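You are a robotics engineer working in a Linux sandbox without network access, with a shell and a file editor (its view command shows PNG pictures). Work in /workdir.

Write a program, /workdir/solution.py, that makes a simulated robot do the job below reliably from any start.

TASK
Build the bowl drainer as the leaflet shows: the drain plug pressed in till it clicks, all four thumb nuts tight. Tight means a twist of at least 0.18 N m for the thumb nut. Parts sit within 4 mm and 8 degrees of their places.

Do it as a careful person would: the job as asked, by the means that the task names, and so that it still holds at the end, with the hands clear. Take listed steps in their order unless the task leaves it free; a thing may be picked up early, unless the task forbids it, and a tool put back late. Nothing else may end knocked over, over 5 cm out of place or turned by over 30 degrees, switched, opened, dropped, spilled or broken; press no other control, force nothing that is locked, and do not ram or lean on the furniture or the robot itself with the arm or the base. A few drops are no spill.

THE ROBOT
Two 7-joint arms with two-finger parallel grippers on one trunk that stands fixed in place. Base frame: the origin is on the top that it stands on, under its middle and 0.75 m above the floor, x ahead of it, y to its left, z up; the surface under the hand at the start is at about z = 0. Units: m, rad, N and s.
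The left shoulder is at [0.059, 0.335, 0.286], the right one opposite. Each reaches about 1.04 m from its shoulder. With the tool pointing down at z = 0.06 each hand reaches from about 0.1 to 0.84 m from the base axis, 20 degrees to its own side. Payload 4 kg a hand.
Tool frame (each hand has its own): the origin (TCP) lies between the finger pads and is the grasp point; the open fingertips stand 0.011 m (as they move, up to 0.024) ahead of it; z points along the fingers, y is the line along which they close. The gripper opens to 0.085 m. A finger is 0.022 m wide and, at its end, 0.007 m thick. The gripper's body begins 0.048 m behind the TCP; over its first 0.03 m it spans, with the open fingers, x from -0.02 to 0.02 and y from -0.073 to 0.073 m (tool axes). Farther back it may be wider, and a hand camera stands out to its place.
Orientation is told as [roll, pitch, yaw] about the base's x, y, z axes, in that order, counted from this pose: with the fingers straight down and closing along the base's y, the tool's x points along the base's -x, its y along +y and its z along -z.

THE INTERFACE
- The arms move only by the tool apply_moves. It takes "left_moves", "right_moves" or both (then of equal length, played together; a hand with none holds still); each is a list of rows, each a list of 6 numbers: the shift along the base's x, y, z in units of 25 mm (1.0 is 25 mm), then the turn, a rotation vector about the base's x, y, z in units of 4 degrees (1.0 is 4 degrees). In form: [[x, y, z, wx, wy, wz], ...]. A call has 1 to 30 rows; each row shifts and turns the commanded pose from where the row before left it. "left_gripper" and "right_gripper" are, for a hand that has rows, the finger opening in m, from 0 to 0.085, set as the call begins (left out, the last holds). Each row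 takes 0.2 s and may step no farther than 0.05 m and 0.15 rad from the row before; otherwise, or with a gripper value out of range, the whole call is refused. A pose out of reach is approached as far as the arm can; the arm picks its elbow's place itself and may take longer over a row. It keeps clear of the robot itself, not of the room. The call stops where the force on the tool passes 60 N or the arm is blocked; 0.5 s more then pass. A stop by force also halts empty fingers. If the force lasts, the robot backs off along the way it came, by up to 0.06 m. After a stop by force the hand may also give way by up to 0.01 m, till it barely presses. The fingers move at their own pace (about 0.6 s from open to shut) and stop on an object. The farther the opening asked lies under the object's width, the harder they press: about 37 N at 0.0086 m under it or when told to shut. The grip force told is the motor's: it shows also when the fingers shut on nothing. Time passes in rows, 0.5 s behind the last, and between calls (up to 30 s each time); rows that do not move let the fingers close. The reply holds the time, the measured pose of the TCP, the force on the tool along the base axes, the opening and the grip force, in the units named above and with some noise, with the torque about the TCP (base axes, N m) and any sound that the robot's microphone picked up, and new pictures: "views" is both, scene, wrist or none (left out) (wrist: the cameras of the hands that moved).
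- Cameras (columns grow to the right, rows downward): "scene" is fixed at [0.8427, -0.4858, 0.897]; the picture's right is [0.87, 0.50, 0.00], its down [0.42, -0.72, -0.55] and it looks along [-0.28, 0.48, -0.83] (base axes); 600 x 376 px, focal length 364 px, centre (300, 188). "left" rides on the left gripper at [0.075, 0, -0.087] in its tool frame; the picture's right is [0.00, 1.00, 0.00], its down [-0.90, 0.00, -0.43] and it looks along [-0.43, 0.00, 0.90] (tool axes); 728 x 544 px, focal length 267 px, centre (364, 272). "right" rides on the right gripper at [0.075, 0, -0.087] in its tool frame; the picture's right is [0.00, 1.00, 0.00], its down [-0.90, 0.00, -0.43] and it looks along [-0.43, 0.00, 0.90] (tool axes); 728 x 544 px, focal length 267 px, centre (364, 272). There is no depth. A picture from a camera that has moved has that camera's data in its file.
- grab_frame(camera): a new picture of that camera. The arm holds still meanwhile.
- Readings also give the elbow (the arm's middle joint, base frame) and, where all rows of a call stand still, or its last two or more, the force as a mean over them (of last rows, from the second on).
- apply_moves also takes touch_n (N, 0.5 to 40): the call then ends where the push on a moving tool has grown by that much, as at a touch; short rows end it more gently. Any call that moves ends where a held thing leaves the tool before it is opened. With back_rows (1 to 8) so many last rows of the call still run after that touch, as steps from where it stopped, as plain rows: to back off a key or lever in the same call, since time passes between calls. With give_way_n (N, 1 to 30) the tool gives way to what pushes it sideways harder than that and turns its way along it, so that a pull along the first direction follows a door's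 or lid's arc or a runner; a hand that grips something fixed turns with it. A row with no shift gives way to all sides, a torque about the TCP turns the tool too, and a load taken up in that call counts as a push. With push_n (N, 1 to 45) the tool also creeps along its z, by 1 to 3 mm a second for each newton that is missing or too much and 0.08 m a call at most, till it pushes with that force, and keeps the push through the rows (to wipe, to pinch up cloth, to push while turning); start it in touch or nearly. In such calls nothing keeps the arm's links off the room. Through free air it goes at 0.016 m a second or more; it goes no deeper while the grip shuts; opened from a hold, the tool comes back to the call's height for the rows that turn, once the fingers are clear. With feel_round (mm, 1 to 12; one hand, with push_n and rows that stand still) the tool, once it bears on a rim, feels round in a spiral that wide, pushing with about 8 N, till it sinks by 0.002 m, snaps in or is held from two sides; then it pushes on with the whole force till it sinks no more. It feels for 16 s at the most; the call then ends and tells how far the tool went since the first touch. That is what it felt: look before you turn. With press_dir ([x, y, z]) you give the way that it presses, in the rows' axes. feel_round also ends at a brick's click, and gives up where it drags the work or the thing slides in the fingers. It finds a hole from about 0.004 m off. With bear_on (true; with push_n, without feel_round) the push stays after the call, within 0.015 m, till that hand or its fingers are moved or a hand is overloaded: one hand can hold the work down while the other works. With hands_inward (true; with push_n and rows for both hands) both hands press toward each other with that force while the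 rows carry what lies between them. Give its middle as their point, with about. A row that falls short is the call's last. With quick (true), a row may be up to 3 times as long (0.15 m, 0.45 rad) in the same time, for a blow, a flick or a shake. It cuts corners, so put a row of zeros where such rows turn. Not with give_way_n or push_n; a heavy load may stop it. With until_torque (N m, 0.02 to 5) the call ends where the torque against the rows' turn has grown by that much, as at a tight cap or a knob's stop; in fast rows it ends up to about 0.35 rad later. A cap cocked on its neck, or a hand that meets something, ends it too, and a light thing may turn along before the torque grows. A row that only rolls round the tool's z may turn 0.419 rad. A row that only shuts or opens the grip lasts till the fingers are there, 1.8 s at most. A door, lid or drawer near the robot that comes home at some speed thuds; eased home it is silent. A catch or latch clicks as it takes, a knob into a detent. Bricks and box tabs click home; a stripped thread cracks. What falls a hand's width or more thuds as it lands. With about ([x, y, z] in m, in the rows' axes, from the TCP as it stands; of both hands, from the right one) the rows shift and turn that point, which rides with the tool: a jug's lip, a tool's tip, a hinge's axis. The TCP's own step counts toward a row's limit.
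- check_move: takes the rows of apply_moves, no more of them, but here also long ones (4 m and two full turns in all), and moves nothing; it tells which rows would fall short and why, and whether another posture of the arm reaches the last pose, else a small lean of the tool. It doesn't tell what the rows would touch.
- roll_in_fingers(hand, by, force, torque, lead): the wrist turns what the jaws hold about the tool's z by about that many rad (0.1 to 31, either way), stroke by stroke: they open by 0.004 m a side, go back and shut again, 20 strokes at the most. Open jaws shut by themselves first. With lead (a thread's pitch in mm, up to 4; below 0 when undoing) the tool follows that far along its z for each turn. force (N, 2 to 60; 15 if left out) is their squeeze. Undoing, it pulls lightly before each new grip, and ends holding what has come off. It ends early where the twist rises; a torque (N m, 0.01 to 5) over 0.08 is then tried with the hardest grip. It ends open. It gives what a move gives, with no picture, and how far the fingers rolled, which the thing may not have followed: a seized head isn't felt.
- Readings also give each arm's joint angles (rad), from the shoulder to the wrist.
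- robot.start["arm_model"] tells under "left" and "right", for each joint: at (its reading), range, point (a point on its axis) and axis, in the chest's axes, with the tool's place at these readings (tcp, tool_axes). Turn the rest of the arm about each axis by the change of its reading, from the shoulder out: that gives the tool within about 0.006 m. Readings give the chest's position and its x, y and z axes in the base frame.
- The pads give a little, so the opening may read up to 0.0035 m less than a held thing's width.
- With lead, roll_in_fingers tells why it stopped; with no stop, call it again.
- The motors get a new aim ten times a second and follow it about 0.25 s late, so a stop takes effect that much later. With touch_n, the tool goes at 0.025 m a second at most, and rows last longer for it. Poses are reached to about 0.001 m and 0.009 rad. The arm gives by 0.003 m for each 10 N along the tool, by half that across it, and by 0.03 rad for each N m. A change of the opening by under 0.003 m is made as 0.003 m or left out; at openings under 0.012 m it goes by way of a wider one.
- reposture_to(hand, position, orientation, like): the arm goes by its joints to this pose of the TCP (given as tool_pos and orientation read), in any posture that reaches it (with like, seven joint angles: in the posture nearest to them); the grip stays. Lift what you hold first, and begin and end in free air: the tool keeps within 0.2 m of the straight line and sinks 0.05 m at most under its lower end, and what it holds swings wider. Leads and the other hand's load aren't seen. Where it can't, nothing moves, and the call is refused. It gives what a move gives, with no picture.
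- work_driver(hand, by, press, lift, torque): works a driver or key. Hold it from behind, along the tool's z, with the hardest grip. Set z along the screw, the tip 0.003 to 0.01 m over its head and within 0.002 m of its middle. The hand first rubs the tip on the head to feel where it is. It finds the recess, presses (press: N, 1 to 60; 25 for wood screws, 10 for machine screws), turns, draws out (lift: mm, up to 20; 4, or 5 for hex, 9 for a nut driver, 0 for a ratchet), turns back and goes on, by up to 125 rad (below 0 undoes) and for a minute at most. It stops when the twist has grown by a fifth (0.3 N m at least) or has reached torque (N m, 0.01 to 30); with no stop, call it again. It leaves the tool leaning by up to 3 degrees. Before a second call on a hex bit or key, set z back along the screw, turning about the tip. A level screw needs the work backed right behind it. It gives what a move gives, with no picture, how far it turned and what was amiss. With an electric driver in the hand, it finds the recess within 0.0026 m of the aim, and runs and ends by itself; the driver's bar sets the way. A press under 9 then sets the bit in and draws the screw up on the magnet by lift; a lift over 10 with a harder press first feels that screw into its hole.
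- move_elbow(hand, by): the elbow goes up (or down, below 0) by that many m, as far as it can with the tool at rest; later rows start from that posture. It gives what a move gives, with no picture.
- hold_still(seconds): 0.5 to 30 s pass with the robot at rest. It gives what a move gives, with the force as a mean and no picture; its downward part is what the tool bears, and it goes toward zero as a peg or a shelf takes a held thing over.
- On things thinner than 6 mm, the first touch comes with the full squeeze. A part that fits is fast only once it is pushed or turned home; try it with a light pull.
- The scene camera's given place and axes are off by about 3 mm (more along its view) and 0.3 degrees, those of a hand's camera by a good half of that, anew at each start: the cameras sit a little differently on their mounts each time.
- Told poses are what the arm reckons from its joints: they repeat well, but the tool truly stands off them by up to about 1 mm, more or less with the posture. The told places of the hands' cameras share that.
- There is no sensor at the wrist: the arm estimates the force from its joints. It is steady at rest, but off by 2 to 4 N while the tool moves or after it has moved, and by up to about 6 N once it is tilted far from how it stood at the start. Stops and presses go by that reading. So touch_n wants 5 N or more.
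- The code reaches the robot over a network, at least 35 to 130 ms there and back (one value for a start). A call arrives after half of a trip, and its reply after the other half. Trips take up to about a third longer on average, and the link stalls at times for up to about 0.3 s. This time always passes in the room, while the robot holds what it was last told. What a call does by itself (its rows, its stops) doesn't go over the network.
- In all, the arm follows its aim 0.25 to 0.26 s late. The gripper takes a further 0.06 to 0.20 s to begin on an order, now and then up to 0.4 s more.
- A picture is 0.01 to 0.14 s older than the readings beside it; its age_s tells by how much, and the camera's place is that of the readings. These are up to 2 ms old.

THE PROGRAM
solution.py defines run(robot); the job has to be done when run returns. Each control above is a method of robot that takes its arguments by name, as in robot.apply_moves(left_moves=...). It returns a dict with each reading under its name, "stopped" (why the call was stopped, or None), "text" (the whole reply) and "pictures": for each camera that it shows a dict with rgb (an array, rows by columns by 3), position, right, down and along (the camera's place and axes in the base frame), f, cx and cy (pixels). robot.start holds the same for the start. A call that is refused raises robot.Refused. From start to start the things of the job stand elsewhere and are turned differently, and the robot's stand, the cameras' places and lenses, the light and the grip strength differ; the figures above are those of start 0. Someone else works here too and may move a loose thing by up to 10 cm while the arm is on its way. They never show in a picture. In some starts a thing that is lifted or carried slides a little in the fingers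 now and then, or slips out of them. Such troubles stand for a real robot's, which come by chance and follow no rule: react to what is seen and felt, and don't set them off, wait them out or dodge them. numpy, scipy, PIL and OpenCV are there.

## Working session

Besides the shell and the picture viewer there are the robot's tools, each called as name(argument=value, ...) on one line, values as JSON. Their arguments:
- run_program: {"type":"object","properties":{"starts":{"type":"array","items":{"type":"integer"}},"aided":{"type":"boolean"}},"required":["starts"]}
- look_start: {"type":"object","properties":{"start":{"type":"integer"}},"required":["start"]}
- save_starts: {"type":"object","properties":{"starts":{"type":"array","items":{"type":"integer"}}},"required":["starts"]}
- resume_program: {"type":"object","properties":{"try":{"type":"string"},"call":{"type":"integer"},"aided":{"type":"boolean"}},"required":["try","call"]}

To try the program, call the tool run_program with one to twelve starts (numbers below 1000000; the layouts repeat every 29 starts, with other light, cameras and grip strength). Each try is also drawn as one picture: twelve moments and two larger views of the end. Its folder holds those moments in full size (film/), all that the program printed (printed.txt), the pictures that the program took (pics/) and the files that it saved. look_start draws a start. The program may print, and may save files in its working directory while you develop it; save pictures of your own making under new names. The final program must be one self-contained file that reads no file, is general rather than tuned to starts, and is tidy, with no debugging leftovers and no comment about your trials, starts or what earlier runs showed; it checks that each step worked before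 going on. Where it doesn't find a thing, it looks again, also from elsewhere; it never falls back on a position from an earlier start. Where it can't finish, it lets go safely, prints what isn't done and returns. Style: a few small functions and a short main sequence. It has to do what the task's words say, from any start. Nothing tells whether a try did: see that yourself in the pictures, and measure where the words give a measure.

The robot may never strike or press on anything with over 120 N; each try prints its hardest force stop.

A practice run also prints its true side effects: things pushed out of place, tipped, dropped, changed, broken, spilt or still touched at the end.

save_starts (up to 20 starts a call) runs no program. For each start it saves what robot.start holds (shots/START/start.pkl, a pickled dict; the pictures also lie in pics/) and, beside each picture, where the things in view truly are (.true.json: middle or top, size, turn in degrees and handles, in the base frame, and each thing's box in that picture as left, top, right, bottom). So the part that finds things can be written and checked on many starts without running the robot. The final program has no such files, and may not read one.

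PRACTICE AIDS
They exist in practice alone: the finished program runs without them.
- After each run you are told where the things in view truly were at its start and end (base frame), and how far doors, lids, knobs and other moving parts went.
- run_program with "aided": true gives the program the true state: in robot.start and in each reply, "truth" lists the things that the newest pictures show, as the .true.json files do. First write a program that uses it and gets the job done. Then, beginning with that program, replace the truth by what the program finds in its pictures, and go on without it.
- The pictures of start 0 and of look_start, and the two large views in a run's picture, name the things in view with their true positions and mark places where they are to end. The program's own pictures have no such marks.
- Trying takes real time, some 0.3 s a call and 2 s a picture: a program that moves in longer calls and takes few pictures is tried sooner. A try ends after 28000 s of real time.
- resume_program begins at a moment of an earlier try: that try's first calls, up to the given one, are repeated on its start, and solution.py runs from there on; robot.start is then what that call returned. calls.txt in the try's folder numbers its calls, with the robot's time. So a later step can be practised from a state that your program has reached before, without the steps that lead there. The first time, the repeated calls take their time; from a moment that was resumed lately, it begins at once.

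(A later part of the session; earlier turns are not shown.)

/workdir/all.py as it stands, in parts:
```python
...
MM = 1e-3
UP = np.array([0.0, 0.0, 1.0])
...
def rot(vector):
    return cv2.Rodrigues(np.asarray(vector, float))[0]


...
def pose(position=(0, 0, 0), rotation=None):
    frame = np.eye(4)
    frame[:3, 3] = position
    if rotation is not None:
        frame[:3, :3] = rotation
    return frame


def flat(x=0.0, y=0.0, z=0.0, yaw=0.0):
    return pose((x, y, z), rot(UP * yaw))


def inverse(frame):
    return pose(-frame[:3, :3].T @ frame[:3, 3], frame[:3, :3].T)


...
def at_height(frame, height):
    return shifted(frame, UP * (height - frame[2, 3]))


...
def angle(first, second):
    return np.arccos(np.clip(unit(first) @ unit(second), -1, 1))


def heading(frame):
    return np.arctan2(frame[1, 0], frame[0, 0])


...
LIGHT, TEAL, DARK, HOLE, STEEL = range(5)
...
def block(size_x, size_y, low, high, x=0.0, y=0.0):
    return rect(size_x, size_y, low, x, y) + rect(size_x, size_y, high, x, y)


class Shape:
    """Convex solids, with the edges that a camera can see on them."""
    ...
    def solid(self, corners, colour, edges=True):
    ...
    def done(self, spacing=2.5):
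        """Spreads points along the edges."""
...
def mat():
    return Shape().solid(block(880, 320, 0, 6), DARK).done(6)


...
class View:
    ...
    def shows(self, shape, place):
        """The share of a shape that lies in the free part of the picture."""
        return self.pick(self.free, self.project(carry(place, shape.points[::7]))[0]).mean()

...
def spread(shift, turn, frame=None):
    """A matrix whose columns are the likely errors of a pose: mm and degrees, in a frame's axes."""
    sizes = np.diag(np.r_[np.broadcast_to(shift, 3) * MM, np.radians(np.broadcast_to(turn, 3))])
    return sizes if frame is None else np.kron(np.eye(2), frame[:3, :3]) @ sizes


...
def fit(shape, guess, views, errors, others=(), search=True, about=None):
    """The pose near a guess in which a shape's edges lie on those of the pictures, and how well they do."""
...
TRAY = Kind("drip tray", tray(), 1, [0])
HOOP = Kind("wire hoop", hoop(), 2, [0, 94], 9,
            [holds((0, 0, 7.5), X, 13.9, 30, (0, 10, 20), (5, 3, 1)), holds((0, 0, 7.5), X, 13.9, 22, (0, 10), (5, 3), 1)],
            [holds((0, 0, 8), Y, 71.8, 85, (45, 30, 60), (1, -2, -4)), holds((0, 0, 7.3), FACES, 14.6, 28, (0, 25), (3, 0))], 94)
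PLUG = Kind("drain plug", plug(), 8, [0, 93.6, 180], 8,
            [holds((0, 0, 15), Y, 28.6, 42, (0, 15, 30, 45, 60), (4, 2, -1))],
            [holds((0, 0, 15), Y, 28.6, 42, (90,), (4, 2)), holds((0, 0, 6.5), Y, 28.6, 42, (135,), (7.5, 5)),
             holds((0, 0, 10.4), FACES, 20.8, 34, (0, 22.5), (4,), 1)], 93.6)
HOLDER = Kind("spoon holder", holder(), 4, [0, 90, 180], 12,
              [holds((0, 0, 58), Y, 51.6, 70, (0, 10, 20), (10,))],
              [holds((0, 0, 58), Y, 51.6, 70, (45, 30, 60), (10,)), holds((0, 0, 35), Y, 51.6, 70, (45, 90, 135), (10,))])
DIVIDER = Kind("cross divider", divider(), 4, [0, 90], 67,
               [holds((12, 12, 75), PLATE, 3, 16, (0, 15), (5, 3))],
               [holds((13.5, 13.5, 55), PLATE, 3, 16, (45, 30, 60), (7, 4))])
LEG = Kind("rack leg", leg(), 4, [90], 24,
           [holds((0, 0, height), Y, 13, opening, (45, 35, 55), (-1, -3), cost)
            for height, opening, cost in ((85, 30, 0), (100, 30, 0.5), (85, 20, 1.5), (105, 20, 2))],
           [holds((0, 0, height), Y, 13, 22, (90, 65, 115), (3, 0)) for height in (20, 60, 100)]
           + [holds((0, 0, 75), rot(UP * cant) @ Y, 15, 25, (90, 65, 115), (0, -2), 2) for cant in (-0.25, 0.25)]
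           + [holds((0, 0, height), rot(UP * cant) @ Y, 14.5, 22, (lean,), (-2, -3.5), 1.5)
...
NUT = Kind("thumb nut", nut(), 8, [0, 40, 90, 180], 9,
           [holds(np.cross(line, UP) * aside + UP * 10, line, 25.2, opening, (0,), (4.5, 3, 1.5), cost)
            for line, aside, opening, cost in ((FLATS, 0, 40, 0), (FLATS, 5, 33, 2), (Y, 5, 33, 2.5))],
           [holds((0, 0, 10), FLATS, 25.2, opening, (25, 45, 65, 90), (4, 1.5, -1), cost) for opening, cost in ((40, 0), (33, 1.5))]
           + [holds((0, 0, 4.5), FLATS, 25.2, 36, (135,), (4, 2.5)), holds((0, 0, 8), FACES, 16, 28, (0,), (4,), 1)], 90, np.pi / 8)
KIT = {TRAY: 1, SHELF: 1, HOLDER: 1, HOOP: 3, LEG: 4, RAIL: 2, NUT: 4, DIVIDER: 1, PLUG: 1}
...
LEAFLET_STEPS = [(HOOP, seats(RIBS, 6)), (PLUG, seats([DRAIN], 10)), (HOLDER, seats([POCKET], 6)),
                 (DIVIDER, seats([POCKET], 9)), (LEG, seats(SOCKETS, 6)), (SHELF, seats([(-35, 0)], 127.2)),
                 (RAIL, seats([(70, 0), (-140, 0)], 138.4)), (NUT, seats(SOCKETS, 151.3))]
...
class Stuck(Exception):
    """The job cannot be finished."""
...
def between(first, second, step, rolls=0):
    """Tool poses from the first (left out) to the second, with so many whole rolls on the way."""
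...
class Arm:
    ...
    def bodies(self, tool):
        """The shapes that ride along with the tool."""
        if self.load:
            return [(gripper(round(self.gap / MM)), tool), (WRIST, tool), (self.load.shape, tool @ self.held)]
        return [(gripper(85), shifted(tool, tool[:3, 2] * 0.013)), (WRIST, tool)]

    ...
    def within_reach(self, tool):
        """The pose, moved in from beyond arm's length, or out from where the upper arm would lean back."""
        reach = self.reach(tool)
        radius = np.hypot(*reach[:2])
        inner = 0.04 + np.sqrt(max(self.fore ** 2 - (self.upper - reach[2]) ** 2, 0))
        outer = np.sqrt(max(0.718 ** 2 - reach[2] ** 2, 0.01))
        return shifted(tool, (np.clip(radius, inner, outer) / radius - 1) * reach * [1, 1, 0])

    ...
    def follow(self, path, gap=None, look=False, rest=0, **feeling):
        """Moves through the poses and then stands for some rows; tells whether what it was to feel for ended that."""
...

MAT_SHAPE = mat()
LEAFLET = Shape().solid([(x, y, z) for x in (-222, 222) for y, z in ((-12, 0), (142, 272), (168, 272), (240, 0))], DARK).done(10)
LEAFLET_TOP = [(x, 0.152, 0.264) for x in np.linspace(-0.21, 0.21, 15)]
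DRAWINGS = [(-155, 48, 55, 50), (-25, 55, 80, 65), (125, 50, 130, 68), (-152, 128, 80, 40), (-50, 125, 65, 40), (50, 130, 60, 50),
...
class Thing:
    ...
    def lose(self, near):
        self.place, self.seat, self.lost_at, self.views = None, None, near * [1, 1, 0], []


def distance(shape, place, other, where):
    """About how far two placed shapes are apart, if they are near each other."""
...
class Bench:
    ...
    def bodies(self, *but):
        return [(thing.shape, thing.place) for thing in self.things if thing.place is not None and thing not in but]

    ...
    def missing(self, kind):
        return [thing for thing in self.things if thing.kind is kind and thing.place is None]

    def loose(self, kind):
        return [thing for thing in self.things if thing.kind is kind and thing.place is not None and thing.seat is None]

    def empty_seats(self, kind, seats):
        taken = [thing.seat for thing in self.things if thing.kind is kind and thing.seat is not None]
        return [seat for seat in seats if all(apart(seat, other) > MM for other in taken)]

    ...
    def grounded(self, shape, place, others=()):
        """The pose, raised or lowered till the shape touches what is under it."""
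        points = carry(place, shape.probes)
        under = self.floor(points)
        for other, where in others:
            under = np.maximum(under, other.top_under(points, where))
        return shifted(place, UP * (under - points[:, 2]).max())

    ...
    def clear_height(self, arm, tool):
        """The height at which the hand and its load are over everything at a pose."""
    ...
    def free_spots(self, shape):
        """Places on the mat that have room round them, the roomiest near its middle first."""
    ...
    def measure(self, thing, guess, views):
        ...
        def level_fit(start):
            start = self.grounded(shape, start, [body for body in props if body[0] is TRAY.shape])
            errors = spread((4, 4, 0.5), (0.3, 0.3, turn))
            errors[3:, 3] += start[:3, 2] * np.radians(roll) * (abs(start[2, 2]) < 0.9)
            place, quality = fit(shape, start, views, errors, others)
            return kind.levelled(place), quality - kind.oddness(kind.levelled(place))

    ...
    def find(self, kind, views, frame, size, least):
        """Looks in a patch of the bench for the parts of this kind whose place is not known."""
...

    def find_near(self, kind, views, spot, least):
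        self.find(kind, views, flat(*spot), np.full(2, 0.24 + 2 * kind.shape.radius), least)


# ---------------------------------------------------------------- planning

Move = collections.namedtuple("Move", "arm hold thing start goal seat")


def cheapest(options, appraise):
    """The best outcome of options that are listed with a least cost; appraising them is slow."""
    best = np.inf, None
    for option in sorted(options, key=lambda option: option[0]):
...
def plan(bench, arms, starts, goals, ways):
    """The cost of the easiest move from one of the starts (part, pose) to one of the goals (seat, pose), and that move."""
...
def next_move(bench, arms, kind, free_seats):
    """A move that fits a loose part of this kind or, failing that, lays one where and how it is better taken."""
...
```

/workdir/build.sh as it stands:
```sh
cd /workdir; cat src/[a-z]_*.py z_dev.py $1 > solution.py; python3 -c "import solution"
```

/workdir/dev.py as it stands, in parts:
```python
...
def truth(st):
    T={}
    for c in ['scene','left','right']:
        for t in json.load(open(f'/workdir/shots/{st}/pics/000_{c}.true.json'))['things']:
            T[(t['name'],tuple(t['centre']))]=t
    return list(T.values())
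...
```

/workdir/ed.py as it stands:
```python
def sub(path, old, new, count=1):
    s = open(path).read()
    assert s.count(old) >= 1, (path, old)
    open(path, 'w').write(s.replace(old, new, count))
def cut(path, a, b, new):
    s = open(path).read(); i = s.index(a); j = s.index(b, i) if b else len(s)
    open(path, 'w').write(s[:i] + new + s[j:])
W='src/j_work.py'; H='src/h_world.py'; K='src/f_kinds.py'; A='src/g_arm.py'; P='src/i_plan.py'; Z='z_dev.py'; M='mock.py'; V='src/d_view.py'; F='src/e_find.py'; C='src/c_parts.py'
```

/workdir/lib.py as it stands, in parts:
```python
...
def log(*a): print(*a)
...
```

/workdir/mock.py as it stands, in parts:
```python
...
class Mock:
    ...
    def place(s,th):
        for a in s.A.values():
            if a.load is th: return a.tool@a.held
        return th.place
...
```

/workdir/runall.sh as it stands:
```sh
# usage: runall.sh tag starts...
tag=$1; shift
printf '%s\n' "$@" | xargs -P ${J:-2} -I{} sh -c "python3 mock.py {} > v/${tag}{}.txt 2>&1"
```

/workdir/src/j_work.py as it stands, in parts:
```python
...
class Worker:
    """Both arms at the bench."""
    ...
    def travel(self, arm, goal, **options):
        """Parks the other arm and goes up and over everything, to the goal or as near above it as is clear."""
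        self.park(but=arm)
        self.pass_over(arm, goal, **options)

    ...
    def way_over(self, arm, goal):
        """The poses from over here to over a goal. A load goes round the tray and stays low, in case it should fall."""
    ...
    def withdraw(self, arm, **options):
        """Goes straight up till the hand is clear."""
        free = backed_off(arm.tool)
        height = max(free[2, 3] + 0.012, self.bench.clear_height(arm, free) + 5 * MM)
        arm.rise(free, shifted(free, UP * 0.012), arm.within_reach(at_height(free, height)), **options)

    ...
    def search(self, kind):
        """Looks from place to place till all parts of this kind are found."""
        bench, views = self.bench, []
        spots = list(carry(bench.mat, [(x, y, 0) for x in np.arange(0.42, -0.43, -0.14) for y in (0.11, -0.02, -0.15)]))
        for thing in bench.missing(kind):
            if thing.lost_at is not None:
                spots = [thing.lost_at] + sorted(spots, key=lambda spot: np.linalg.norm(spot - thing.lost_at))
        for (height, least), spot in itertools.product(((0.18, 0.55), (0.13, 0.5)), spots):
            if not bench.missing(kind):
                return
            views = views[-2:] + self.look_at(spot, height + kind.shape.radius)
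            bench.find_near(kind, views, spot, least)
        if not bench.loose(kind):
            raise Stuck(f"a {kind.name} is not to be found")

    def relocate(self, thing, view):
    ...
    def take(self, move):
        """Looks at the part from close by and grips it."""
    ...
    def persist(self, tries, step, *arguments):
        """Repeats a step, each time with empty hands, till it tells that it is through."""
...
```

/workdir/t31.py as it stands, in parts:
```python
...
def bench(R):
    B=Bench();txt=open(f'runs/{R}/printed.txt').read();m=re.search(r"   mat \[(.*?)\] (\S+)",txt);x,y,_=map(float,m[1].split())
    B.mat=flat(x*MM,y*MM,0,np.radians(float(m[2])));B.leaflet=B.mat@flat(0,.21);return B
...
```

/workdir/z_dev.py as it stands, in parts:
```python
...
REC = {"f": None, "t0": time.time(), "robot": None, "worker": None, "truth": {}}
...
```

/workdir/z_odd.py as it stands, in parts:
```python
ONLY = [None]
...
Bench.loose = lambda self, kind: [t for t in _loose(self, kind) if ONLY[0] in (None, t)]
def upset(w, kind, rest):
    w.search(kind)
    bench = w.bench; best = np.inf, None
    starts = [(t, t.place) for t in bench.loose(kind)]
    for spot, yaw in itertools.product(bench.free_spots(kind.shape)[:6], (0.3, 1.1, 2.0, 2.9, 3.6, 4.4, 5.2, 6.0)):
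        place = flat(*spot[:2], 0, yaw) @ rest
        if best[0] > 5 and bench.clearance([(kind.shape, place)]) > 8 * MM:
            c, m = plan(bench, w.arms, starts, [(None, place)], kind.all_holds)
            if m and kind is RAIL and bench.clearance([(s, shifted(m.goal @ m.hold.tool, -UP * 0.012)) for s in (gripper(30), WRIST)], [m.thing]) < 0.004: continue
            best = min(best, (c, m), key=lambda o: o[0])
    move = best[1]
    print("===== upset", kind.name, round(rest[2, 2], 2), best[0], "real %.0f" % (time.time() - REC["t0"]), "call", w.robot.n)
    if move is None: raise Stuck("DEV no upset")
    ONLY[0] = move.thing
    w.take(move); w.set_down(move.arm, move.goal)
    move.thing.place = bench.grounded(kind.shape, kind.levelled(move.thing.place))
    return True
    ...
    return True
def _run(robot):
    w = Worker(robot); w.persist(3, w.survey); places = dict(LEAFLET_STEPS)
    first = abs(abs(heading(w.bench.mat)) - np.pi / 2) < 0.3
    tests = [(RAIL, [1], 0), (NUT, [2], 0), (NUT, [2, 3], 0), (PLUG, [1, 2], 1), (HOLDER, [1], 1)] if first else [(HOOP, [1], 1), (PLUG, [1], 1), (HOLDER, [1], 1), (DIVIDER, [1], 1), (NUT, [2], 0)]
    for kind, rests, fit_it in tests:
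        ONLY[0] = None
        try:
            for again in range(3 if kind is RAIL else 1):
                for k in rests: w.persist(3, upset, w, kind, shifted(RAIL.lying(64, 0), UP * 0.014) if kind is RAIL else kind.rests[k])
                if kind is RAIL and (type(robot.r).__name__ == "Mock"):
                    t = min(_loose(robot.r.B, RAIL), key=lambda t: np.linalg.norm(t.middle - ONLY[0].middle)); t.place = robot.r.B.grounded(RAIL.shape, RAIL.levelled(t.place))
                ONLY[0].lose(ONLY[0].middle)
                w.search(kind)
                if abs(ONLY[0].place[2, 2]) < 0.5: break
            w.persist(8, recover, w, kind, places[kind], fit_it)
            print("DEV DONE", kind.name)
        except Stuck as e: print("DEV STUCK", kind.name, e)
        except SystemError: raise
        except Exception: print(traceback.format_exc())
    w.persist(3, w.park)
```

```bash
cd /workdir; python3 - <<'EOF'
s=open('z_odd.py').read()
s=s[:s.index('def _run(robot):')]
s+='''LIMIT = 2900
def drop(w, kind, seats, rows, tilt):
    print("===== drop", kind.name, rows, tilt, "real %.0f" % (time.time() - REC["t0"]), "call", w.robot.n)
    w.search(kind)
    move = next_move(w.bench, w.arms, kind, w.bench.empty_seats(kind, seats)); ONLY[0] = move.thing
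    w.take(move); arm = move.arm
    if tilt:
        options = [flat(*spot[:2], 0.04, yaw) @ pose(rotation=rot(Y * tilt)) @ inverse(arm.held) for spot in w.bench.free_spots(HOLDER.shape)[:3] for yaw in np.arange(12) * np.pi / 6]
        w.travel(arm, min(options, key=arm.strain)); path = []
    else:
        goal = move.goal @ inverse(arm.held); goal = arm.within_reach(at_height(goal, max(goal[2, 3], w.bench.clear_height(arm, goal))))
        way = w.way_over(arm, goal)
        path = between(arm.tool, way[0], 0.02) + [tool for a, b in zip(way, way[1:]) for tool in between(a, b, 0.047)]
        arm.follow(path[:rows])
    thing, arm.load = arm.load, None
    arm.follow(path[rows:rows + 2], gap=arm.grip + 0.02, rest=2)
    thing.lose(arm.tool[:3, 3])
    if tilt: w.withdraw(arm)
    return True
def _run(robot):
    w = Worker(robot); w.persist(3, w.survey); places = dict(LEAFLET_STEPS)
    first = abs(abs(heading(w.bench.mat)) - np.pi / 2) < 0.3
    tests = [(HOOP, (0, 0.6), 1), (HOOP, (5, 0), 1), (HOOP, (7, 0), 1), (PLUG, (7, 0), 1), (HOLDER, [1, 2], 1), (DIVIDER, (5, 0), 1), (LEG, (7, 0), 1), (LEG, (10, 0), 1)] if first else [
             (NUT, [2, 3], 0), (HOOP, (0, -0.6), 1), (NUT, (6, 0), 0), (NUT, (8, 0), 0), (PLUG, [1, 2], 1), (NUT, (0, 1.0), 0), (HOOP, (9, 0), 1), (DIVIDER, (8, 0), 0), (HOLDER, (6, 0), 1)]
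    for kind, how, fit_it in tests:
        ONLY[0] = None
        try:
            if type(how) is tuple: w.persist(3, drop, w, kind, places[kind], *how)
            else:
                for k in how: w.persist(3, upset, w, kind, kind.rests[k])
                ONLY[0].lose(ONLY[0].middle)
            w.persist(7, recover, w, kind, places[kind], fit_it)
            print("DEV DONE", kind.name)
        except Stuck as e: print("DEV STUCK", kind.name, e)
        except SystemError: raise
        except Exception: print(traceback.format_exc())
    w.persist(3, w.park)
'''
open('z_odd2.py','w').write(s)
EOF
X=/workdir/z_odd2.py sh runall.sh o 2 4; for n in 2 4; do grep -E "^=====|DEV|Once|hold |END|Error|HIT|RESULT" v/o$n.txt | cut -c1-150; done
```

```text
Still running in the background as job /tmp/bash_jobs.1000/675e16ed13ec (pid 8921).
```

```bash
cd /workdir; for n in 2 4; do grep -E "^=====|DEV|Once|hold |END|Error|HIT|RESULT" v/o$n.txt | cut -c1-150; done; tail -3 v/o2.txt | cut -c1-200; tail -3 v/o4.txt | cut -c1-200
```

```text
===== drop wire hoop 0 0.6 real 44 call 23
===== recover wire hoop real 46 call 35
   hold 30.0 [-9.9  0.  25.2] 0.0718 from 80.0 to 0.0
===== recover wire hoop real 50 call 51
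   hold 0.0 [ 0.  0. 27.] 0.013900000000000001 from 0.0 to 0.0
DEV DONE wire hoop
===== drop wire hoop 5 0 real 53 call 65
===== recover wire hoop real 54 call 72
   hold 0.0 [ 0.  0. 27.] 0.013900000000000001 from 0.0 to 0.0
DEV DONE wire hoop
===== drop wire hoop 7 0 real 59 call 89
** HIT hand-wire hoop
===== recover wire hoop real 60 call 96
   hold 30.0 [-7.4  0.  20.8] 0.0718 from 0.0 to 0.0
===== recover wire hoop real 63 call 108
   hold 10.0 [ 0.   3.7 28.7] 0.013900000000000001 from 0.0 to 0.0
DEV DONE wire hoop
===== drop drain plug 7 0 real 66 call 120
===== recover drain plug real 68 call 127
   hold 90.0 [20.3  0.  10.4] 0.020800000000000003 from 94.0 to 94.0
Once more, as the drain plug lies otherwise than it seemed.
===== recover drain plug real 129 call 162
   hold 90.0 [-19.8   0.   15. ] 0.0286 from 90.0 to 94.0
Once more, as the drain plug is not where it was.
===== recover drain plug real 170 call 164
DEV STUCK drain plug a drain plug is not to be found
===== upset spoon holder 0.0 1.442522861732515 real 325 call 292
===== upset spoon holder -1.0 inf real 328 call 302
DEV STUCK spoon holder DEV no upset
===== drop cross divider 5 0 real 328 call 302
===== recover cross divider real 328 call 309
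   hold 0.0 [12.  12.  94.4] 0.003 from 0.0 to 0.0
DEV DONE cross divider
===== drop rack leg 7 0 real 334 call 324
===== recover rack leg real 336 call 333
   hold 55.0 [-20.9   0.   99.6] 0.013000000000000001 from 99.0 to 0.0
DEV DONE rack leg
===== drop rack leg 10 0 real 344 call 347
===== recover rack leg real 347 call 354
   hold 45.0 [-18.   0. 103.] 0.013000000000000001 from 90.0 to 0.0
Once more, as the rack leg lies otherwise than it seemed.
===== recover rack leg real 353 call 358
   hold 45.0 [-18.   0. 103.] 0.013000000000000001 from 78.0 to 0.0
** HIT load-thing
** HIT load-thing
** HIT load-thing
** HIT load-thing
** HIT load-thing
** HIT load-thing
** HIT load-thing
** HIT load-thing
** HIT load-thing
Once more, as the rack leg does not go in.
===== recover rack leg real 359 call 389
   hold 45.0 [-18.   0. 103.] 0.013000000000000001 from 77.0 to 0.0
** HIT load-thing
** HIT load-thing
** HIT load-thing
** HIT load-thing
** HIT load-thing
** HIT load-thing
** HIT load-thing
** HIT load-thing
** HIT load-thing
Once more, as the rack leg does not go in.
** HIT load-thing
===== recover rack leg real 364 call 420
   hold 45.0 [-18.   0. 103.] 0.013000000000000001 from 80.0 to 0.0
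** HIT load-thing
** HIT load-thing
** HIT load-thing
** HIT load-thing
** HIT load-thing
** HIT load-thing
** HIT load-thing
** HIT load-thing
** HIT load-thing
Once more, as the rack leg does not go in.
===== recover rack leg real 371 call 451
   hold 45.0 [-18.   0. 103.] 0.013000000000000001 from 82.0 to 0.0
** HIT load-thing
** HIT load-thing
** HIT load-thing
** HIT load-thing
** HIT load-thing
** HIT load-thing
** HIT load-thing
** HIT load-thing
** HIT load-thing
Once more, as the rack leg does not go in.
** HIT load-thing
===== recover rack leg real 378 call 485
   hold 45.0 [-18.   0. 103.] 0.013000000000000001 from 80.0 to 0.0
** HIT load-thing
** HIT load-thing
** HIT load-thing
** HIT load-thing
** HIT load-thing
** HIT load-thing
** HIT load-thing
** HIT load-thing
** HIT load-thing
Once more, as the rack leg does not go in.
** HIT load-thing
===== recover rack leg real 385 call 516
   hold 55.0 [-20.9   0.   99.6] 0.013000000000000001 from 81.0 to 0.0
Once more, as the rack leg lies otherwise than it seemed.
DEV STUCK rack leg the same step went wrong too often
END real 387 in calls 82 calls 523 pics 144
RESULT 2 sim 736 real 387 unseated ['wire shelf', 'spoon holder', 'rack leg', 'rack leg', 'rack leg', 'side rail', 'side rail', 'thumb nut', 'thumb nu
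===== upset thumb nut 0.0 4.5998974379344 real 58 call 20
Once more, as the thumb nut lies otherwise than it seemed.
===== upset thumb nut 0.0 4.71529660319351 real 64 call 25
===== upset thumb nut -1.0 inf real 78 call 38
DEV STUCK thumb nut DEV no upset
===== drop wire hoop 0 -0.6 real 78 call 38
===== recover wire hoop real 80 call 47
DEV STUCK wire hoop a wire hoop is not to be found
===== drop thumb nut 6 0 real 196 call 167
===== recover thumb nut real 199 call 174
   hold 0.0 [ 0.   0.  29.6] 0.0252 from 0.0 to 0.0
DEV DONE thumb nut
===== drop thumb nut 8 0 real 204 call 187
===== recover thumb nut real 207 call 194
DEV STUCK thumb nut a thumb nut is not to be found
===== upset drain plug -0.06 4.821512401785247 real 354 call 303
===== upset drain plug -1.0 inf real 365 call 316
DEV STUCK drain plug DEV no upset
===== drop thumb nut 0 1.0 real 365 call 316
===== recover thumb nut real 506 call 437
#523 t735.6 [0.0+0.0s] apply {'right_moves': 2}   
END real 387 in calls 82 calls 523 pics 144
RESULT 2 sim 736 real 387 unseated ['wire shelf', 'spoon holder', 'rack leg', 'rack leg', 'rack leg', 'side rail', 'side rail', 'thumb nut', 'thumb nut', 'thumb nut', 'thumb nut', 'drain plug'] hits C
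#465 t1167.4 [0.0+0.0s] apply {'right_moves': 1}   
#466 t1168.4 [0.0+0.0s] apply {'right_moves': 2}   
#467 t1171.7 [0.0+0.0s] apply {'left_moves': 11, 'left_gripper': 0.085}
```

```bash
cd /workdir; kill -- -$(cat /tmp/bash_jobs.1000/675e16ed13ec/pid); sed -n '/===== drop drain plug/,/DEV STUCK drain/p' v/o2.txt | grep -vE "^#" | cut -c1-330 | head -30; echo; sed -n '/===== drop thumb nut 8/,/DEV STUCK thumb/p' v/o4.txt | grep -vE "^#" | cut -c1-250 | head -12; echo;  sed -n '/===== drop wire hoop 0/,/DEV STUCK wire/p' v/o4.txt | grep -vE "^#" | cut -c1-250 | head -12; grep -E "found drip|  mat" v/o2.txt v/o4.txt
```

```text
===== drop drain plug 7 0 real 66 call 120
   plan drain plug 0.04 left 
   relocate drain plug q0.93 d[-0.1  0.   0.1] r[0.  0.  1.9] err [-0.1  0.1 -0.1] tilt 0/0
===== recover drain plug real 68 call 127
   find drain plug [(0.89, [563, 281, 16], 0)]
   find drain plug [(0.89, [563, 281, 16], 0)]
   find drain plug []
   find drain plug [(0.89, [563, 281, 16], 0)]
   find drain plug [(0.85, [563, 281, 17], 0)]
   find drain plug []
   find drain plug []
   find drain plug []
   find drain plug [(0.38, [673, 373, 20], 94)]
   find drain plug []
   find drain plug []
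   find drain plug [(0.37, [377, 49, 36], 113), (0.33, [401, -175, 45], 94), (0.37, [380, 24, 23], 112)]
   find drain plug []
   find drain plug []
   find drain plug [(0.43, [366, -197, 20], 94), (0.61, [367, -79, 22], 94)]
   plan drain plug 13.22 right relay
   hold 90.0 [20.3  0.  10.4] 0.020800000000000003 from 94.0 to 94.0
   relocate drain plug q0.45 d[ -0.5 -14.   -3.4] r[-11.5  -3.9   0.2] err [-197.1 -373.5    2.6] tilt 90/5
   find drain plug [(0.44, [374, -64, 27], 90), (0.43, [374, -106, 25], 89), (0.44, [374, -127, 26], 89), (0.39, [375, -210, 20], 94), (0.47, [374, -155, 28], 89), (0.46, [374, -160, 27], 90), (0.38, [374, -178, 27], 89)]
Once more, as the drain plug lies otherwise than it seemed.
===== recover drain plug real 129 call 162
   plan drain plug 13.97 right relay
   hold 90.0 [-19.8   0.   15. ] 0.0286 from 90.0 to 94.0
   relocate drain plug q0.20 d[ 5.1 -3.2 21.1] r[ 1.4 17.1  2.5] err [-192.5 -376.3   20.7] tilt 107/5
   find drain plug [(0.43, [388, -188, 20], 94), (0.32, [360, -39, 20], 79), (0.43, [372, -165, 20], 118)]
Once more, as the drain plug is not where it was.

===== drop thumb nut 8 0 real 204 call 187
   plan thumb nut 0.02 right 
   relocate thumb nut q0.92 d[-0.1  0.  -0.2] r[ -0.4   0.  180. ] err [-0.2 -0.1 -0.2] tilt 0/0
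===== recover thumb nut real 207 call 194
   find thumb nut [(0.31, [518, 124, 18], 90)]
   find thumb nut []
   find thumb nut []
   find thumb nut []
   find thumb nut []
   find thumb nut [(0.33, [520, 74, 16], 40)]
   find thumb nut []
   find thumb nut []

===== drop wire hoop 0 -0.6 real 78 call 38
   plan wire hoop 2.21 right 
   relocate wire hoop q0.92 d[-0.  -0.1 -0. ] r[0.  0.  0.1] err [0.  0.1 0.1] tilt 0/0
===== recover wire hoop real 80 call 47
   find wire hoop [(0.33, [515, 157, 40], 0), (0.35, [529, 144, 40], 0), (0.34, [532, 140, 40], 0)]
   find wire hoop [(0.3, [653, 25, 40], 6)]
   find wire hoop []
   find wire hoop []
   find wire hoop []
   find wire hoop []
   find wire hoop []
   find wire hoop []
v/o2.txt:   mat [521.9 -50.    0. ] 90.0
v/o2.txt:   found drip tray [462.  -50.1  21.2] err [ 0.  -0.1  0.2] tilt 0/0
v/o4.txt:   mat [510.4 -55.6   0. ] 135.0
v/o4.txt:   found drip tray [468.1 -98.   21.1] err [ 0.1 -0.   0.1] tilt 0/0
```

```bash
cd /workdir; cat > z_odd3.py <<'EOF'
exec(open('/workdir/z_odd2.py').read())
_drop=drop
def drop(w,kind,*a):
    r=_drop(w,kind,*a);B=w.robot.r.B
    t=min([t for t in B.things if t.kind is kind],key=lambda t:np.linalg.norm((t.middle-ONLY[0].lost_at)[:2]))
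    print('TRUE',kind.name,t.middle/MM,'tilt',np.degrees(angle(t.place[:3,2],UP)),[(o.kind.name,round(distance(t.shape,t.place,o.shape,o.place)/MM,1)) for o in B.things if o is not t and distance(t.shape,t.place,o.shape,o.place)<.004],flush=True)
    return r
_search=Worker.search
def search(w,kind):
    n=w.robot.n;la=w.look_at
    def look(*a):
        if w.robot.n>n+12: raise Stuck('DEV long search')
        return la(*a)
    w.look_at=look
    try: _search(w,kind)
    finally: del w.look_at
Worker.search=search
EOF
X=/workdir/z_odd3.py timeout 200 sh runall.sh o 2 4; for n in 2 4; do grep -E "^=====|DEV|TRUE" v/o$n.txt | cut -c1-150 | head -32; done; pkill -f mock.py
```

```text
===== drop wire hoop 0 0.6 real 38 call 23
TRUE wire hoop [562.  170.8  18.9] tilt 79.71079690662555 [('thumb nut', np.float32(-0.3))]
===== recover wire hoop real 41 call 35
===== recover wire hoop real 46 call 51
DEV DONE wire hoop
===== drop wire hoop 5 0 real 48 call 65
TRUE wire hoop [531.5 169.7  39.9] tilt 0.0026542935647624367 []
===== recover wire hoop real 49 call 72
DEV DONE wire hoop
===== drop wire hoop 7 0 real 52 call 89
TRUE wire hoop [607.3 152.3  40. ] tilt 0.34566417378797426 [('thumb nut', np.float32(-0.8))]
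===== recover wire hoop real 53 call 96
===== recover wire hoop real 57 call 108
DEV DONE wire hoop
===== drop drain plug 7 0 real 59 call 120
TRUE drain plug [563.1 280.6  17.1] tilt 4.666911888002076 [('cross divider', np.float32(-3.9))]
===== recover drain plug real 60 call 127
DEV STUCK drain plug DEV long search
===== upset spoon holder 0.0 1.442522861732515 real 74 call 141
===== upset spoon holder -1.0 inf real 76 call 151
DEV STUCK spoon holder DEV no upset
===== drop cross divider 5 0 real 76 call 151
TRUE cross divider [492.8 221.6  48.3] tilt 1.333713810420535 [('thumb nut', np.float32(-1.2))]
===== recover cross divider real 76 call 158
DEV DONE cross divider
===== drop rack leg 7 0 real 81 call 173
TRUE rack leg [ 504.6 -326.7   18.6] tilt 97.90581124725209 [('wire shelf', np.float32(0.0))]
===== recover rack leg real 83 call 182
DEV DONE rack leg
===== drop rack leg 10 0 real 88 call 196
TRUE rack leg [ 526.9 -242.1   31.9] tilt 75.27658307022664 [('drip tray', np.float32(-0.3))]
===== recover rack leg real 90 call 203
===== upset thumb nut 0.0 4.5998974379344 real 51 call 20
===== upset thumb nut 0.0 4.71529660319351 real 57 call 25
===== upset thumb nut -1.0 inf real 67 call 38
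DEV STUCK thumb nut DEV no upset
===== drop wire hoop 0 -0.6 real 67 call 38
TRUE wire hoop [505.5  99.9  37.9] tilt 34.377467696225445 []
===== recover wire hoop real 68 call 47
DEV STUCK wire hoop DEV long search
===== drop thumb nut 6 0 real 78 call 63
TRUE thumb nut [290.2 221.9  14. ] tilt 0.00019712004636051345 [('cross divider', np.float32(1.0))]
===== recover thumb nut real 80 call 74
DEV DONE thumb nut
===== drop thumb nut 8 0 real 83 call 87
TRUE thumb nut [381.3 147.5  83.5] tilt 0.20188405590421804 [('spoon holder', np.float32(0.0))]
===== recover thumb nut real 85 call 94
DEV STUCK thumb nut DEV long search
===== upset drain plug -0.06 4.821512401785247 real 110 call 108
===== upset drain plug -1.0 inf real 118 call 122
DEV STUCK drain plug DEV no upset
===== drop thumb nut 0 1.0 real 118 call 122
DEV STUCK thumb nut DEV long search
===== drop wire hoop 9 0 real 140 call 136
DEV STUCK wire hoop DEV long search
===== drop cross divider 8 0 real 152 call 150
TRUE cross divider [333.9  18.   61.4] tilt 8.69177316063471 [('drip tray', np.float32(-0.2)), ('wire hoop', np.float32(0.3))]
===== recover cross divider real 153 call 160
DEV DONE cross divider
===== drop spoon holder 6 0 real 159 call 172
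TRUE spoon holder [325.   89.7  40.8] tilt 0.00028373301729958927 []
===== recover spoon holder real 160 call 179
DEV DONE spoon holder
```

```bash
cd /workdir; python3 - <<'EOF'
from ed import *
sub(H,'''    def find_near(self, kind, views, spot, least):
        self.find(kind, views, flat(*spot), np.full(2, 0.24 + 2 * kind.shape.radius), least)
''','''    def find_near(self, kind, views, spot, least):
        self.find(kind, views, flat(*spot), np.full(2, 0.24 + 2 * kind.shape.radius), least)

    def recheck(self, view, spot):
        """Finds those loose parts near a spot anew that the picture does not show where they were."""
        for thing in [thing for kind in KIT if kind is not TRAY for thing in self.loose(kind)]:
            if np.linalg.norm(thing.middle - spot) < 0.12 and view.shows(thing.shape, thing.place) > 0.8:
                if fit(thing.shape, thing.place, [view], spread(2, 2), self.bodies(thing))[1] < (0.25 if thing.kind is PLUG else 0.4):
                    log("gone", thing.kind.name, thing.middle / MM)
                    thing.lose(thing.middle)
                    self.find_near(thing.kind, [view], thing.lost_at, 0.55)
''')
sub(W,'''            bench.find_near(kind, views, spot, least)
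''','''            bench.find_near(kind, views, spot, least)
            if bench.missing(kind) and views:
                bench.recheck(views[-1], spot)
''')
s=open('z_odd2.py').read()
s=s.replace("def upset(w, kind, rest):","def upset(w, kind, rest, nxt=None):")
s=s.replace("            best = min(best, (c, m), key=lambda o: o[0])","""            if m and nxt is not None: c += 0.7 * plan(bench, w.arms, [(m.thing, place)], [(None, flat(*sp[:2], 0, a) @ nxt) for sp in bench.free_spots(kind.shape)[:3] for a in np.arange(8) * 0.79], kind.all_holds)[0]
            best = min(best, (c, m), key=lambda o: o[0])""").replace("best[0] > 5 and","best[0] > (5 if nxt is None else 8) and")
s=s.replace("for k in how: w.persist(3, upset, w, kind, kind.rests[k])","for k in how: w.persist(3, upset, w, kind, kind.rests[k], kind.rests[how[-1]] if k != how[-1] else None)")
s=s.replace("(HOLDER, [1, 2], 1), (DIVIDER, (5, 0), 1), (LEG, (7, 0), 1), (LEG, (10, 0), 1)]","(HOLDER, (6, 0), 1), (DIVIDER, (5, 0), 1), (LEG, (7, 0), 1), (LEG, (10, 0), 1)]")
s=s.replace("(DIVIDER, (8, 0), 0), (HOLDER, (6, 0), 1)]","(DIVIDER, (8, 0), 0), (HOLDER, [1, 2], 1)]").replace("(NUT, (8, 0), 0)","(NUT, (5, 0), 0)")
s+='''
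_search = Worker.search
def search(w, kind):
    n = w.robot.n; la = w.look_at
    def look(*a):
        if w.robot.n > n + 24: raise Stuck('DEV long search')
        return la(*a)
    w.look_at = look
    try: _search(w, kind)
    except Stuck:
        for t in w.bench.missing(kind): w.bench.things.remove(t)
        raise
    finally: del w.look_at
Worker.search = search
'''
open('z_odd2.py','w').write(s)
EOF
X=/workdir/z_odd2.py timeout 330 sh runall.sh o 4 9; for n in 4 9; do grep -E "^=====|DEV|TRUE|gone|Error" v/o$n.txt | cut -c1-150 | head -32; done; pkill -f mock.py
```

```text
===== upset thumb nut 0.0 6.026305996880673 real 61 call 20
===== upset thumb nut 0.0 3.9030621906465015 real 69 call 26
===== upset thumb nut -1.0 0.5581680189348293 real 72 call 36
===== recover thumb nut real 74 call 46
===== recover thumb nut real 77 call 53
===== recover thumb nut real 81 call 66
===== recover thumb nut real 84 call 76
DEV DONE thumb nut
===== drop wire hoop 0 -0.6 real 86 call 88
===== recover wire hoop real 87 call 97
DEV STUCK wire hoop DEV long search
===== drop thumb nut 6 0 real 109 call 127
===== recover thumb nut real 111 call 134
DEV DONE thumb nut
===== drop thumb nut 5 0 real 115 call 147
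===== recover thumb nut real 117 call 154
DEV DONE thumb nut
===== upset drain plug -0.06 2.677727825564521 real 124 call 167
===== upset drain plug -1.0 0.7501446395604388 real 127 call 180
===== recover drain plug real 130 call 190
===== recover drain plug real 132 call 197
===== recover drain plug real 135 call 210
===== recover drain plug real 139 call 241
DEV DONE drain plug
===== drop thumb nut 0 1.0 real 141 call 253
===== recover thumb nut real 144 call 266
DEV DONE thumb nut
===== drop wire hoop 9 0 real 147 call 278
===== recover wire hoop real 148 call 285
===== recover wire hoop real 157 call 297
===== recover wire hoop real 164 call 299
===== recover wire hoop real 177 call 308
===== drop wire hoop 0 0.6 real 37 call 23
===== recover wire hoop real 39 call 35
===== recover wire hoop real 50 call 51
===== recover wire hoop real 53 call 63
DEV DONE wire hoop
===== drop wire hoop 5 0 real 54 call 75
===== recover wire hoop real 55 call 82
DEV DONE wire hoop
===== drop wire hoop 7 0 real 58 call 96
===== recover wire hoop real 59 call 103
===== recover wire hoop real 62 call 116
DEV DONE wire hoop
===== drop drain plug 7 0 real 65 call 131
===== recover drain plug real 67 call 140
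DEV DONE drain plug
===== drop spoon holder 6 0 real 73 call 154
===== recover spoon holder real 74 call 161
DEV DONE spoon holder
===== drop cross divider 5 0 real 77 call 176
===== recover cross divider real 77 call 183
DEV DONE cross divider
===== drop rack leg 7 0 real 80 call 197
===== recover rack leg real 83 call 206
===== recover rack leg real 86 call 210
===== recover rack leg real 88 call 212
===== recover rack leg real 89 call 214
===== recover rack leg real 90 call 216
===== recover rack leg real 92 call 218
===== recover rack leg real 94 call 220
DEV STUCK rack leg the same step went wrong too often
===== drop rack leg 10 0 real 102 call 251
===== recover rack leg real 104 call 258
```

```bash
cd /workdir; sed -n '/===== drop rack leg 7/,/DEV STUCK rack/p' v/o9.txt | cut -c1-220 | sed -n 8,50p; echo; sed -n '/===== drop wire hoop 9/,$p' v/o4.txt | grep -v "^#" | cut -c1-220 | head -30
```

```text
#202 t378.8 [0.1+0.0s] apply {'right_moves': 1, 'right_gripper': 0.03}   
#203 t380.8 [0.0+0.0s] apply {'right_moves': 7, 'touch_n': 9}   
#204 t382.1 [0.0+0.0s] apply {'right_moves': 1, 'right_gripper': 0.004}   
#205 t384.1 [0.1+0.0s] apply {'right_moves': 7}   
#206 t386.0 [0.0+0.2s] apply {'right_moves': 4, 'right_gripper': 0.033}   
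===== recover rack leg real 83 call 206
#207 t387.7 [0.0+0.0s] apply {'right_moves': 3, 'right_gripper': 0.085}   
#208 t388.9 [0.0+0.2s] apply {'right_moves': 3, 'views': 'wrist'}   
   find rack leg [(0.85, [545, -242, 13], 90), (0.85, [545, -242, 13], 90), (0.46, [541, -209, 13], 90), (0.47, [346, -261, 13], 90), (0.59, [345, -230, 13], 90)]
   plan rack leg 3.94 right 
   hold 55.0 [-20.9   0.  119.6] 0.013000000000000001 from 90.0 to 0.0
#209 t391.2 [2.3+0.0s] apply {'right_moves': 6, 'right_gripper': 0.085}   
#210 t392.4 [0.0+0.3s] apply {'right_moves': 3, 'views': 'wrist'}   
   relocate rack leg q0.69 d[ 0.3  0.1 14.4] r[ -3.9 -10.3   0.6] err [-0.  -0.4  7.3] tilt 95/90
Once more, as the rack leg lies otherwise than it seemed.
===== recover rack leg real 86 call 210
   plan rack leg 3.34 right 
   hold 45.0 [-18.   0. 103.] 0.013000000000000001 from 95.0 to 0.0
#211 t394.3 [0.9+0.0s] apply {'right_moves': 4, 'right_gripper': 0.085}   
#212 t395.5 [0.0+0.6s] apply {'right_moves': 3, 'views': 'wrist'}   
   relocate rack leg q0.76 d[ -0.7  -0.1 -14.4] r[ 3.9 10.3 -0.7] err [-0.4 -0.2 -0.5] tilt 90/90
Once more, as the rack leg lies otherwise than it seemed.
===== recover rack leg real 88 call 212
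   plan rack leg 4.14 right 
   hold 55.0 [-20.9   0.  119.6] 0.013000000000000001 from 90.0 to 0.0
#213 t397.4 [1.2+0.0s] apply {'right_moves': 4, 'right_gripper': 0.085}   
#214 t398.6 [0.0+0.3s] apply {'right_moves': 3, 'views': 'wrist'}   
   relocate rack leg q0.63 d[ 1.1 -0.  13.8] r[ -3.  -12.1   0.9] err [ 0.1 -0.4  7.6] tilt 94/90
Once more, as the rack leg lies otherwise than it seemed.
===== recover rack leg real 89 call 214
   plan rack leg 3.69 right 
   hold 45.0 [-18.   0. 123.] 0.013000000000000001 from 94.0 to 0.0
#215 t400.5 [1.0+0.0s] apply {'right_moves': 4, 'right_gripper': 0.085}   
#216 t401.7 [0.0+0.5s] apply {'right_moves': 3, 'views': 'wrist'}   
   relocate rack leg q0.73 d[ -0.8   0.1 -13.8] r[ 3.  12.1 -0.8] err [-0.2 -0.1 -0.5] tilt 90/90
Once more, as the rack leg lies otherwise than it seemed.
===== recover rack leg real 90 call 216
   plan rack leg 4.1 right 
   hold 55.0 [-20.9   0.  119.6] 0.013000000000000001 from 90.0 to 0.0
#217 t403.6 [1.1+0.0s] apply {'right_moves': 4, 'right_gripper': 0.085}   
#218 t404.8 [0.0+0.3s] apply {'right_moves': 3, 'views': 'wrist'}   
   relocate rack leg q0.63 d[ 0.5 -0.1 13.9] r[ -3.  -11.1   0.6] err [ 0.  -0.4  7.8] tilt 94/90
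Once more, as the rack leg lies otherwise than it seemed.

===== drop wire hoop 9 0 real 147 call 278
   plan wire hoop 0.48 right 
   relocate wire hoop q0.91 d[-0.1 -0.1 -0. ] r[0. 0. 0.] err [-0.1 -0.1  0.1] tilt 0/0
===== recover wire hoop real 148 call 285
   find wire hoop [(0.31, [508, 161, 40], 0), (0.3, [516, 153, 40], 0)]
   find wire hoop [(0.89, [427, 156, 41], 10)]
   plan wire hoop 11.58 left 
   hold 20.0 [ 0.   8.  29.6] 0.013900000000000001 from 10.0 to 0.0
   relocate wire hoop q0.83 d[0.2 0.2 0. ] r[ 0.2 -0.3  0.1] err [0.  0.1 0. ] tilt 10/10
** HIT hand-spoon holder
Once more, as the fingers missed the wire hoop.
===== recover wire hoop real 157 call 297
   plan wire hoop 12.92 left 
   hold 20.0 [ 0.   8.  29.6] 0.013900000000000001 from 10.0 to 0.0
   relocate wire hoop q0.74 d[-0.2 -0.2 -0.5] r[-0.3  0.4 -0.1] err [ 0.1  0.1 -0.5] tilt 10/10
Once more, as the wire hoop lies otherwise than it seemed.
===== recover wire hoop real 164 call 299
   plan wire hoop 22.87 right relay
   hold 60.0 [-17.2   0.   17.9] 0.0718 from 10.0 to 94.0
   relocate wire hoop q0.90 d[-0.1  0.2  0.6] r[ 0.2  0.1 -0. ] err [-0.   0.2  0.1] tilt 10/10
** HIT hand-wire hoop
Once more, as the fingers missed the wire hoop.
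===== recover wire hoop real 177 call 308
   plan wire hoop 13.79 left 
   hold 20.0 [ 0.   8.  29.6] 0.013900000000000001 from 10.0 to 0.0
   relocate wire hoop q0.75 d[ 0.2 -0.1 -0.1] r[ 0.  -0.3  0.2] err [-0.  0.  0.] tilt 10/10
** HIT hand-spoon holder
Once more, as the fingers missed the wire hoop.
===== recover wire hoop real 185 call 317
   plan wire hoop 15.32 left 
```

```bash
cd /workdir; python3 - <<'EOF'
from ed import *
sub(H,"start = self.grounded(shape, start, [body for body in props if body[0] is TRAY.shape])","start = self.grounded(shape, start, [(TRAY_FLOOR, where) for other, where in props if other is TRAY.shape])")
sub(H,"MAT_SHAPE = mat()\n","MAT_SHAPE = mat()\nTRAY_FLOOR = Shape().solid(block(306, 156, 0, 6), LIGHT).done(20)\n")
EOF
X=/workdir/z_odd2.py timeout 200 sh runall.sh o 9 10; for n in 9 10; do grep -E "^=====|DEV|TRUE|gone|Error|Once" v/o$n.txt | cut -c1-150 | tail -22; echo; done; pkill -f mock.py; sh build.sh z_odd2.py; python3 -c "
from lib import *
print([(st,[t['yaw'] for t in truth(st) if t['name']=='drip tray']) for st in range(29)])"
```

```text
===== drop spoon holder 6 0 real 81 call 154
===== recover spoon holder real 82 call 161
DEV DONE spoon holder
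===== drop cross divider 5 0 real 85 call 176
===== recover cross divider real 86 call 183
DEV DONE cross divider
===== drop rack leg 7 0 real 90 call 197
===== recover rack leg real 93 call 206
Once more, as the rack leg lies otherwise than it seemed.
===== recover rack leg real 97 call 210
Once more, as the rack leg lies otherwise than it seemed.
===== recover rack leg real 98 call 212
Once more, as the rack leg does not go in.
===== recover rack leg real 104 call 243
Once more, as the fingers missed the rack leg.
===== recover rack leg real 106 call 250
Once more, as the rack leg lies otherwise than it seemed.
===== recover rack leg real 109 call 252
Once more, as the fingers missed the rack leg.
===== recover rack leg real 139 call 257
DEV STUCK rack leg the same step went wrong too often
===== drop rack leg 10 0 real 176 call 267

===== drop wire hoop 0 0.6 real 40 call 23
===== recover wire hoop real 42 call 32
DEV STUCK wire hoop DEV long search
===== drop wire hoop 5 0 real 71 call 58
===== recover wire hoop real 72 call 65
DEV DONE wire hoop
===== drop wire hoop 7 0 real 77 call 85
===== recover wire hoop real 79 call 94
Once more, as the fingers missed the wire hoop.
===== recover wire hoop real 113 call 115
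Once more, as the fingers missed the wire hoop.
===== recover wire hoop real 131 call 122
Once more, as the fingers missed the wire hoop.
===== recover wire hoop real 150 call 130
Once more, as the fingers missed the wire hoop.
===== recover wire hoop real 170 call 137

[(0, [90.0]), (1, [90.0]), (2, [90.0]), (3, [135.0]), (4, [135.0]), (5, [90.0]), (6, [90.0]), (7, [90.0]), (8, [135.0]), (9, [91.0]), (10, [90.0]), (11, [90.0]), (12, [135.0]), (13, [90.0]), (14, [135.0]), (15, [135.0]), (16, [135.0]), (17, [135.0]), (18, [90.0]), (19, [90.0]), (20, [90.0]), (21, [90.0]), (22, [90.0]), (23, [135.0]), (24, [135.0]), (25, [135.0]), (26, [90.0]), (27, [135.0]), (28, [135.0])]
```

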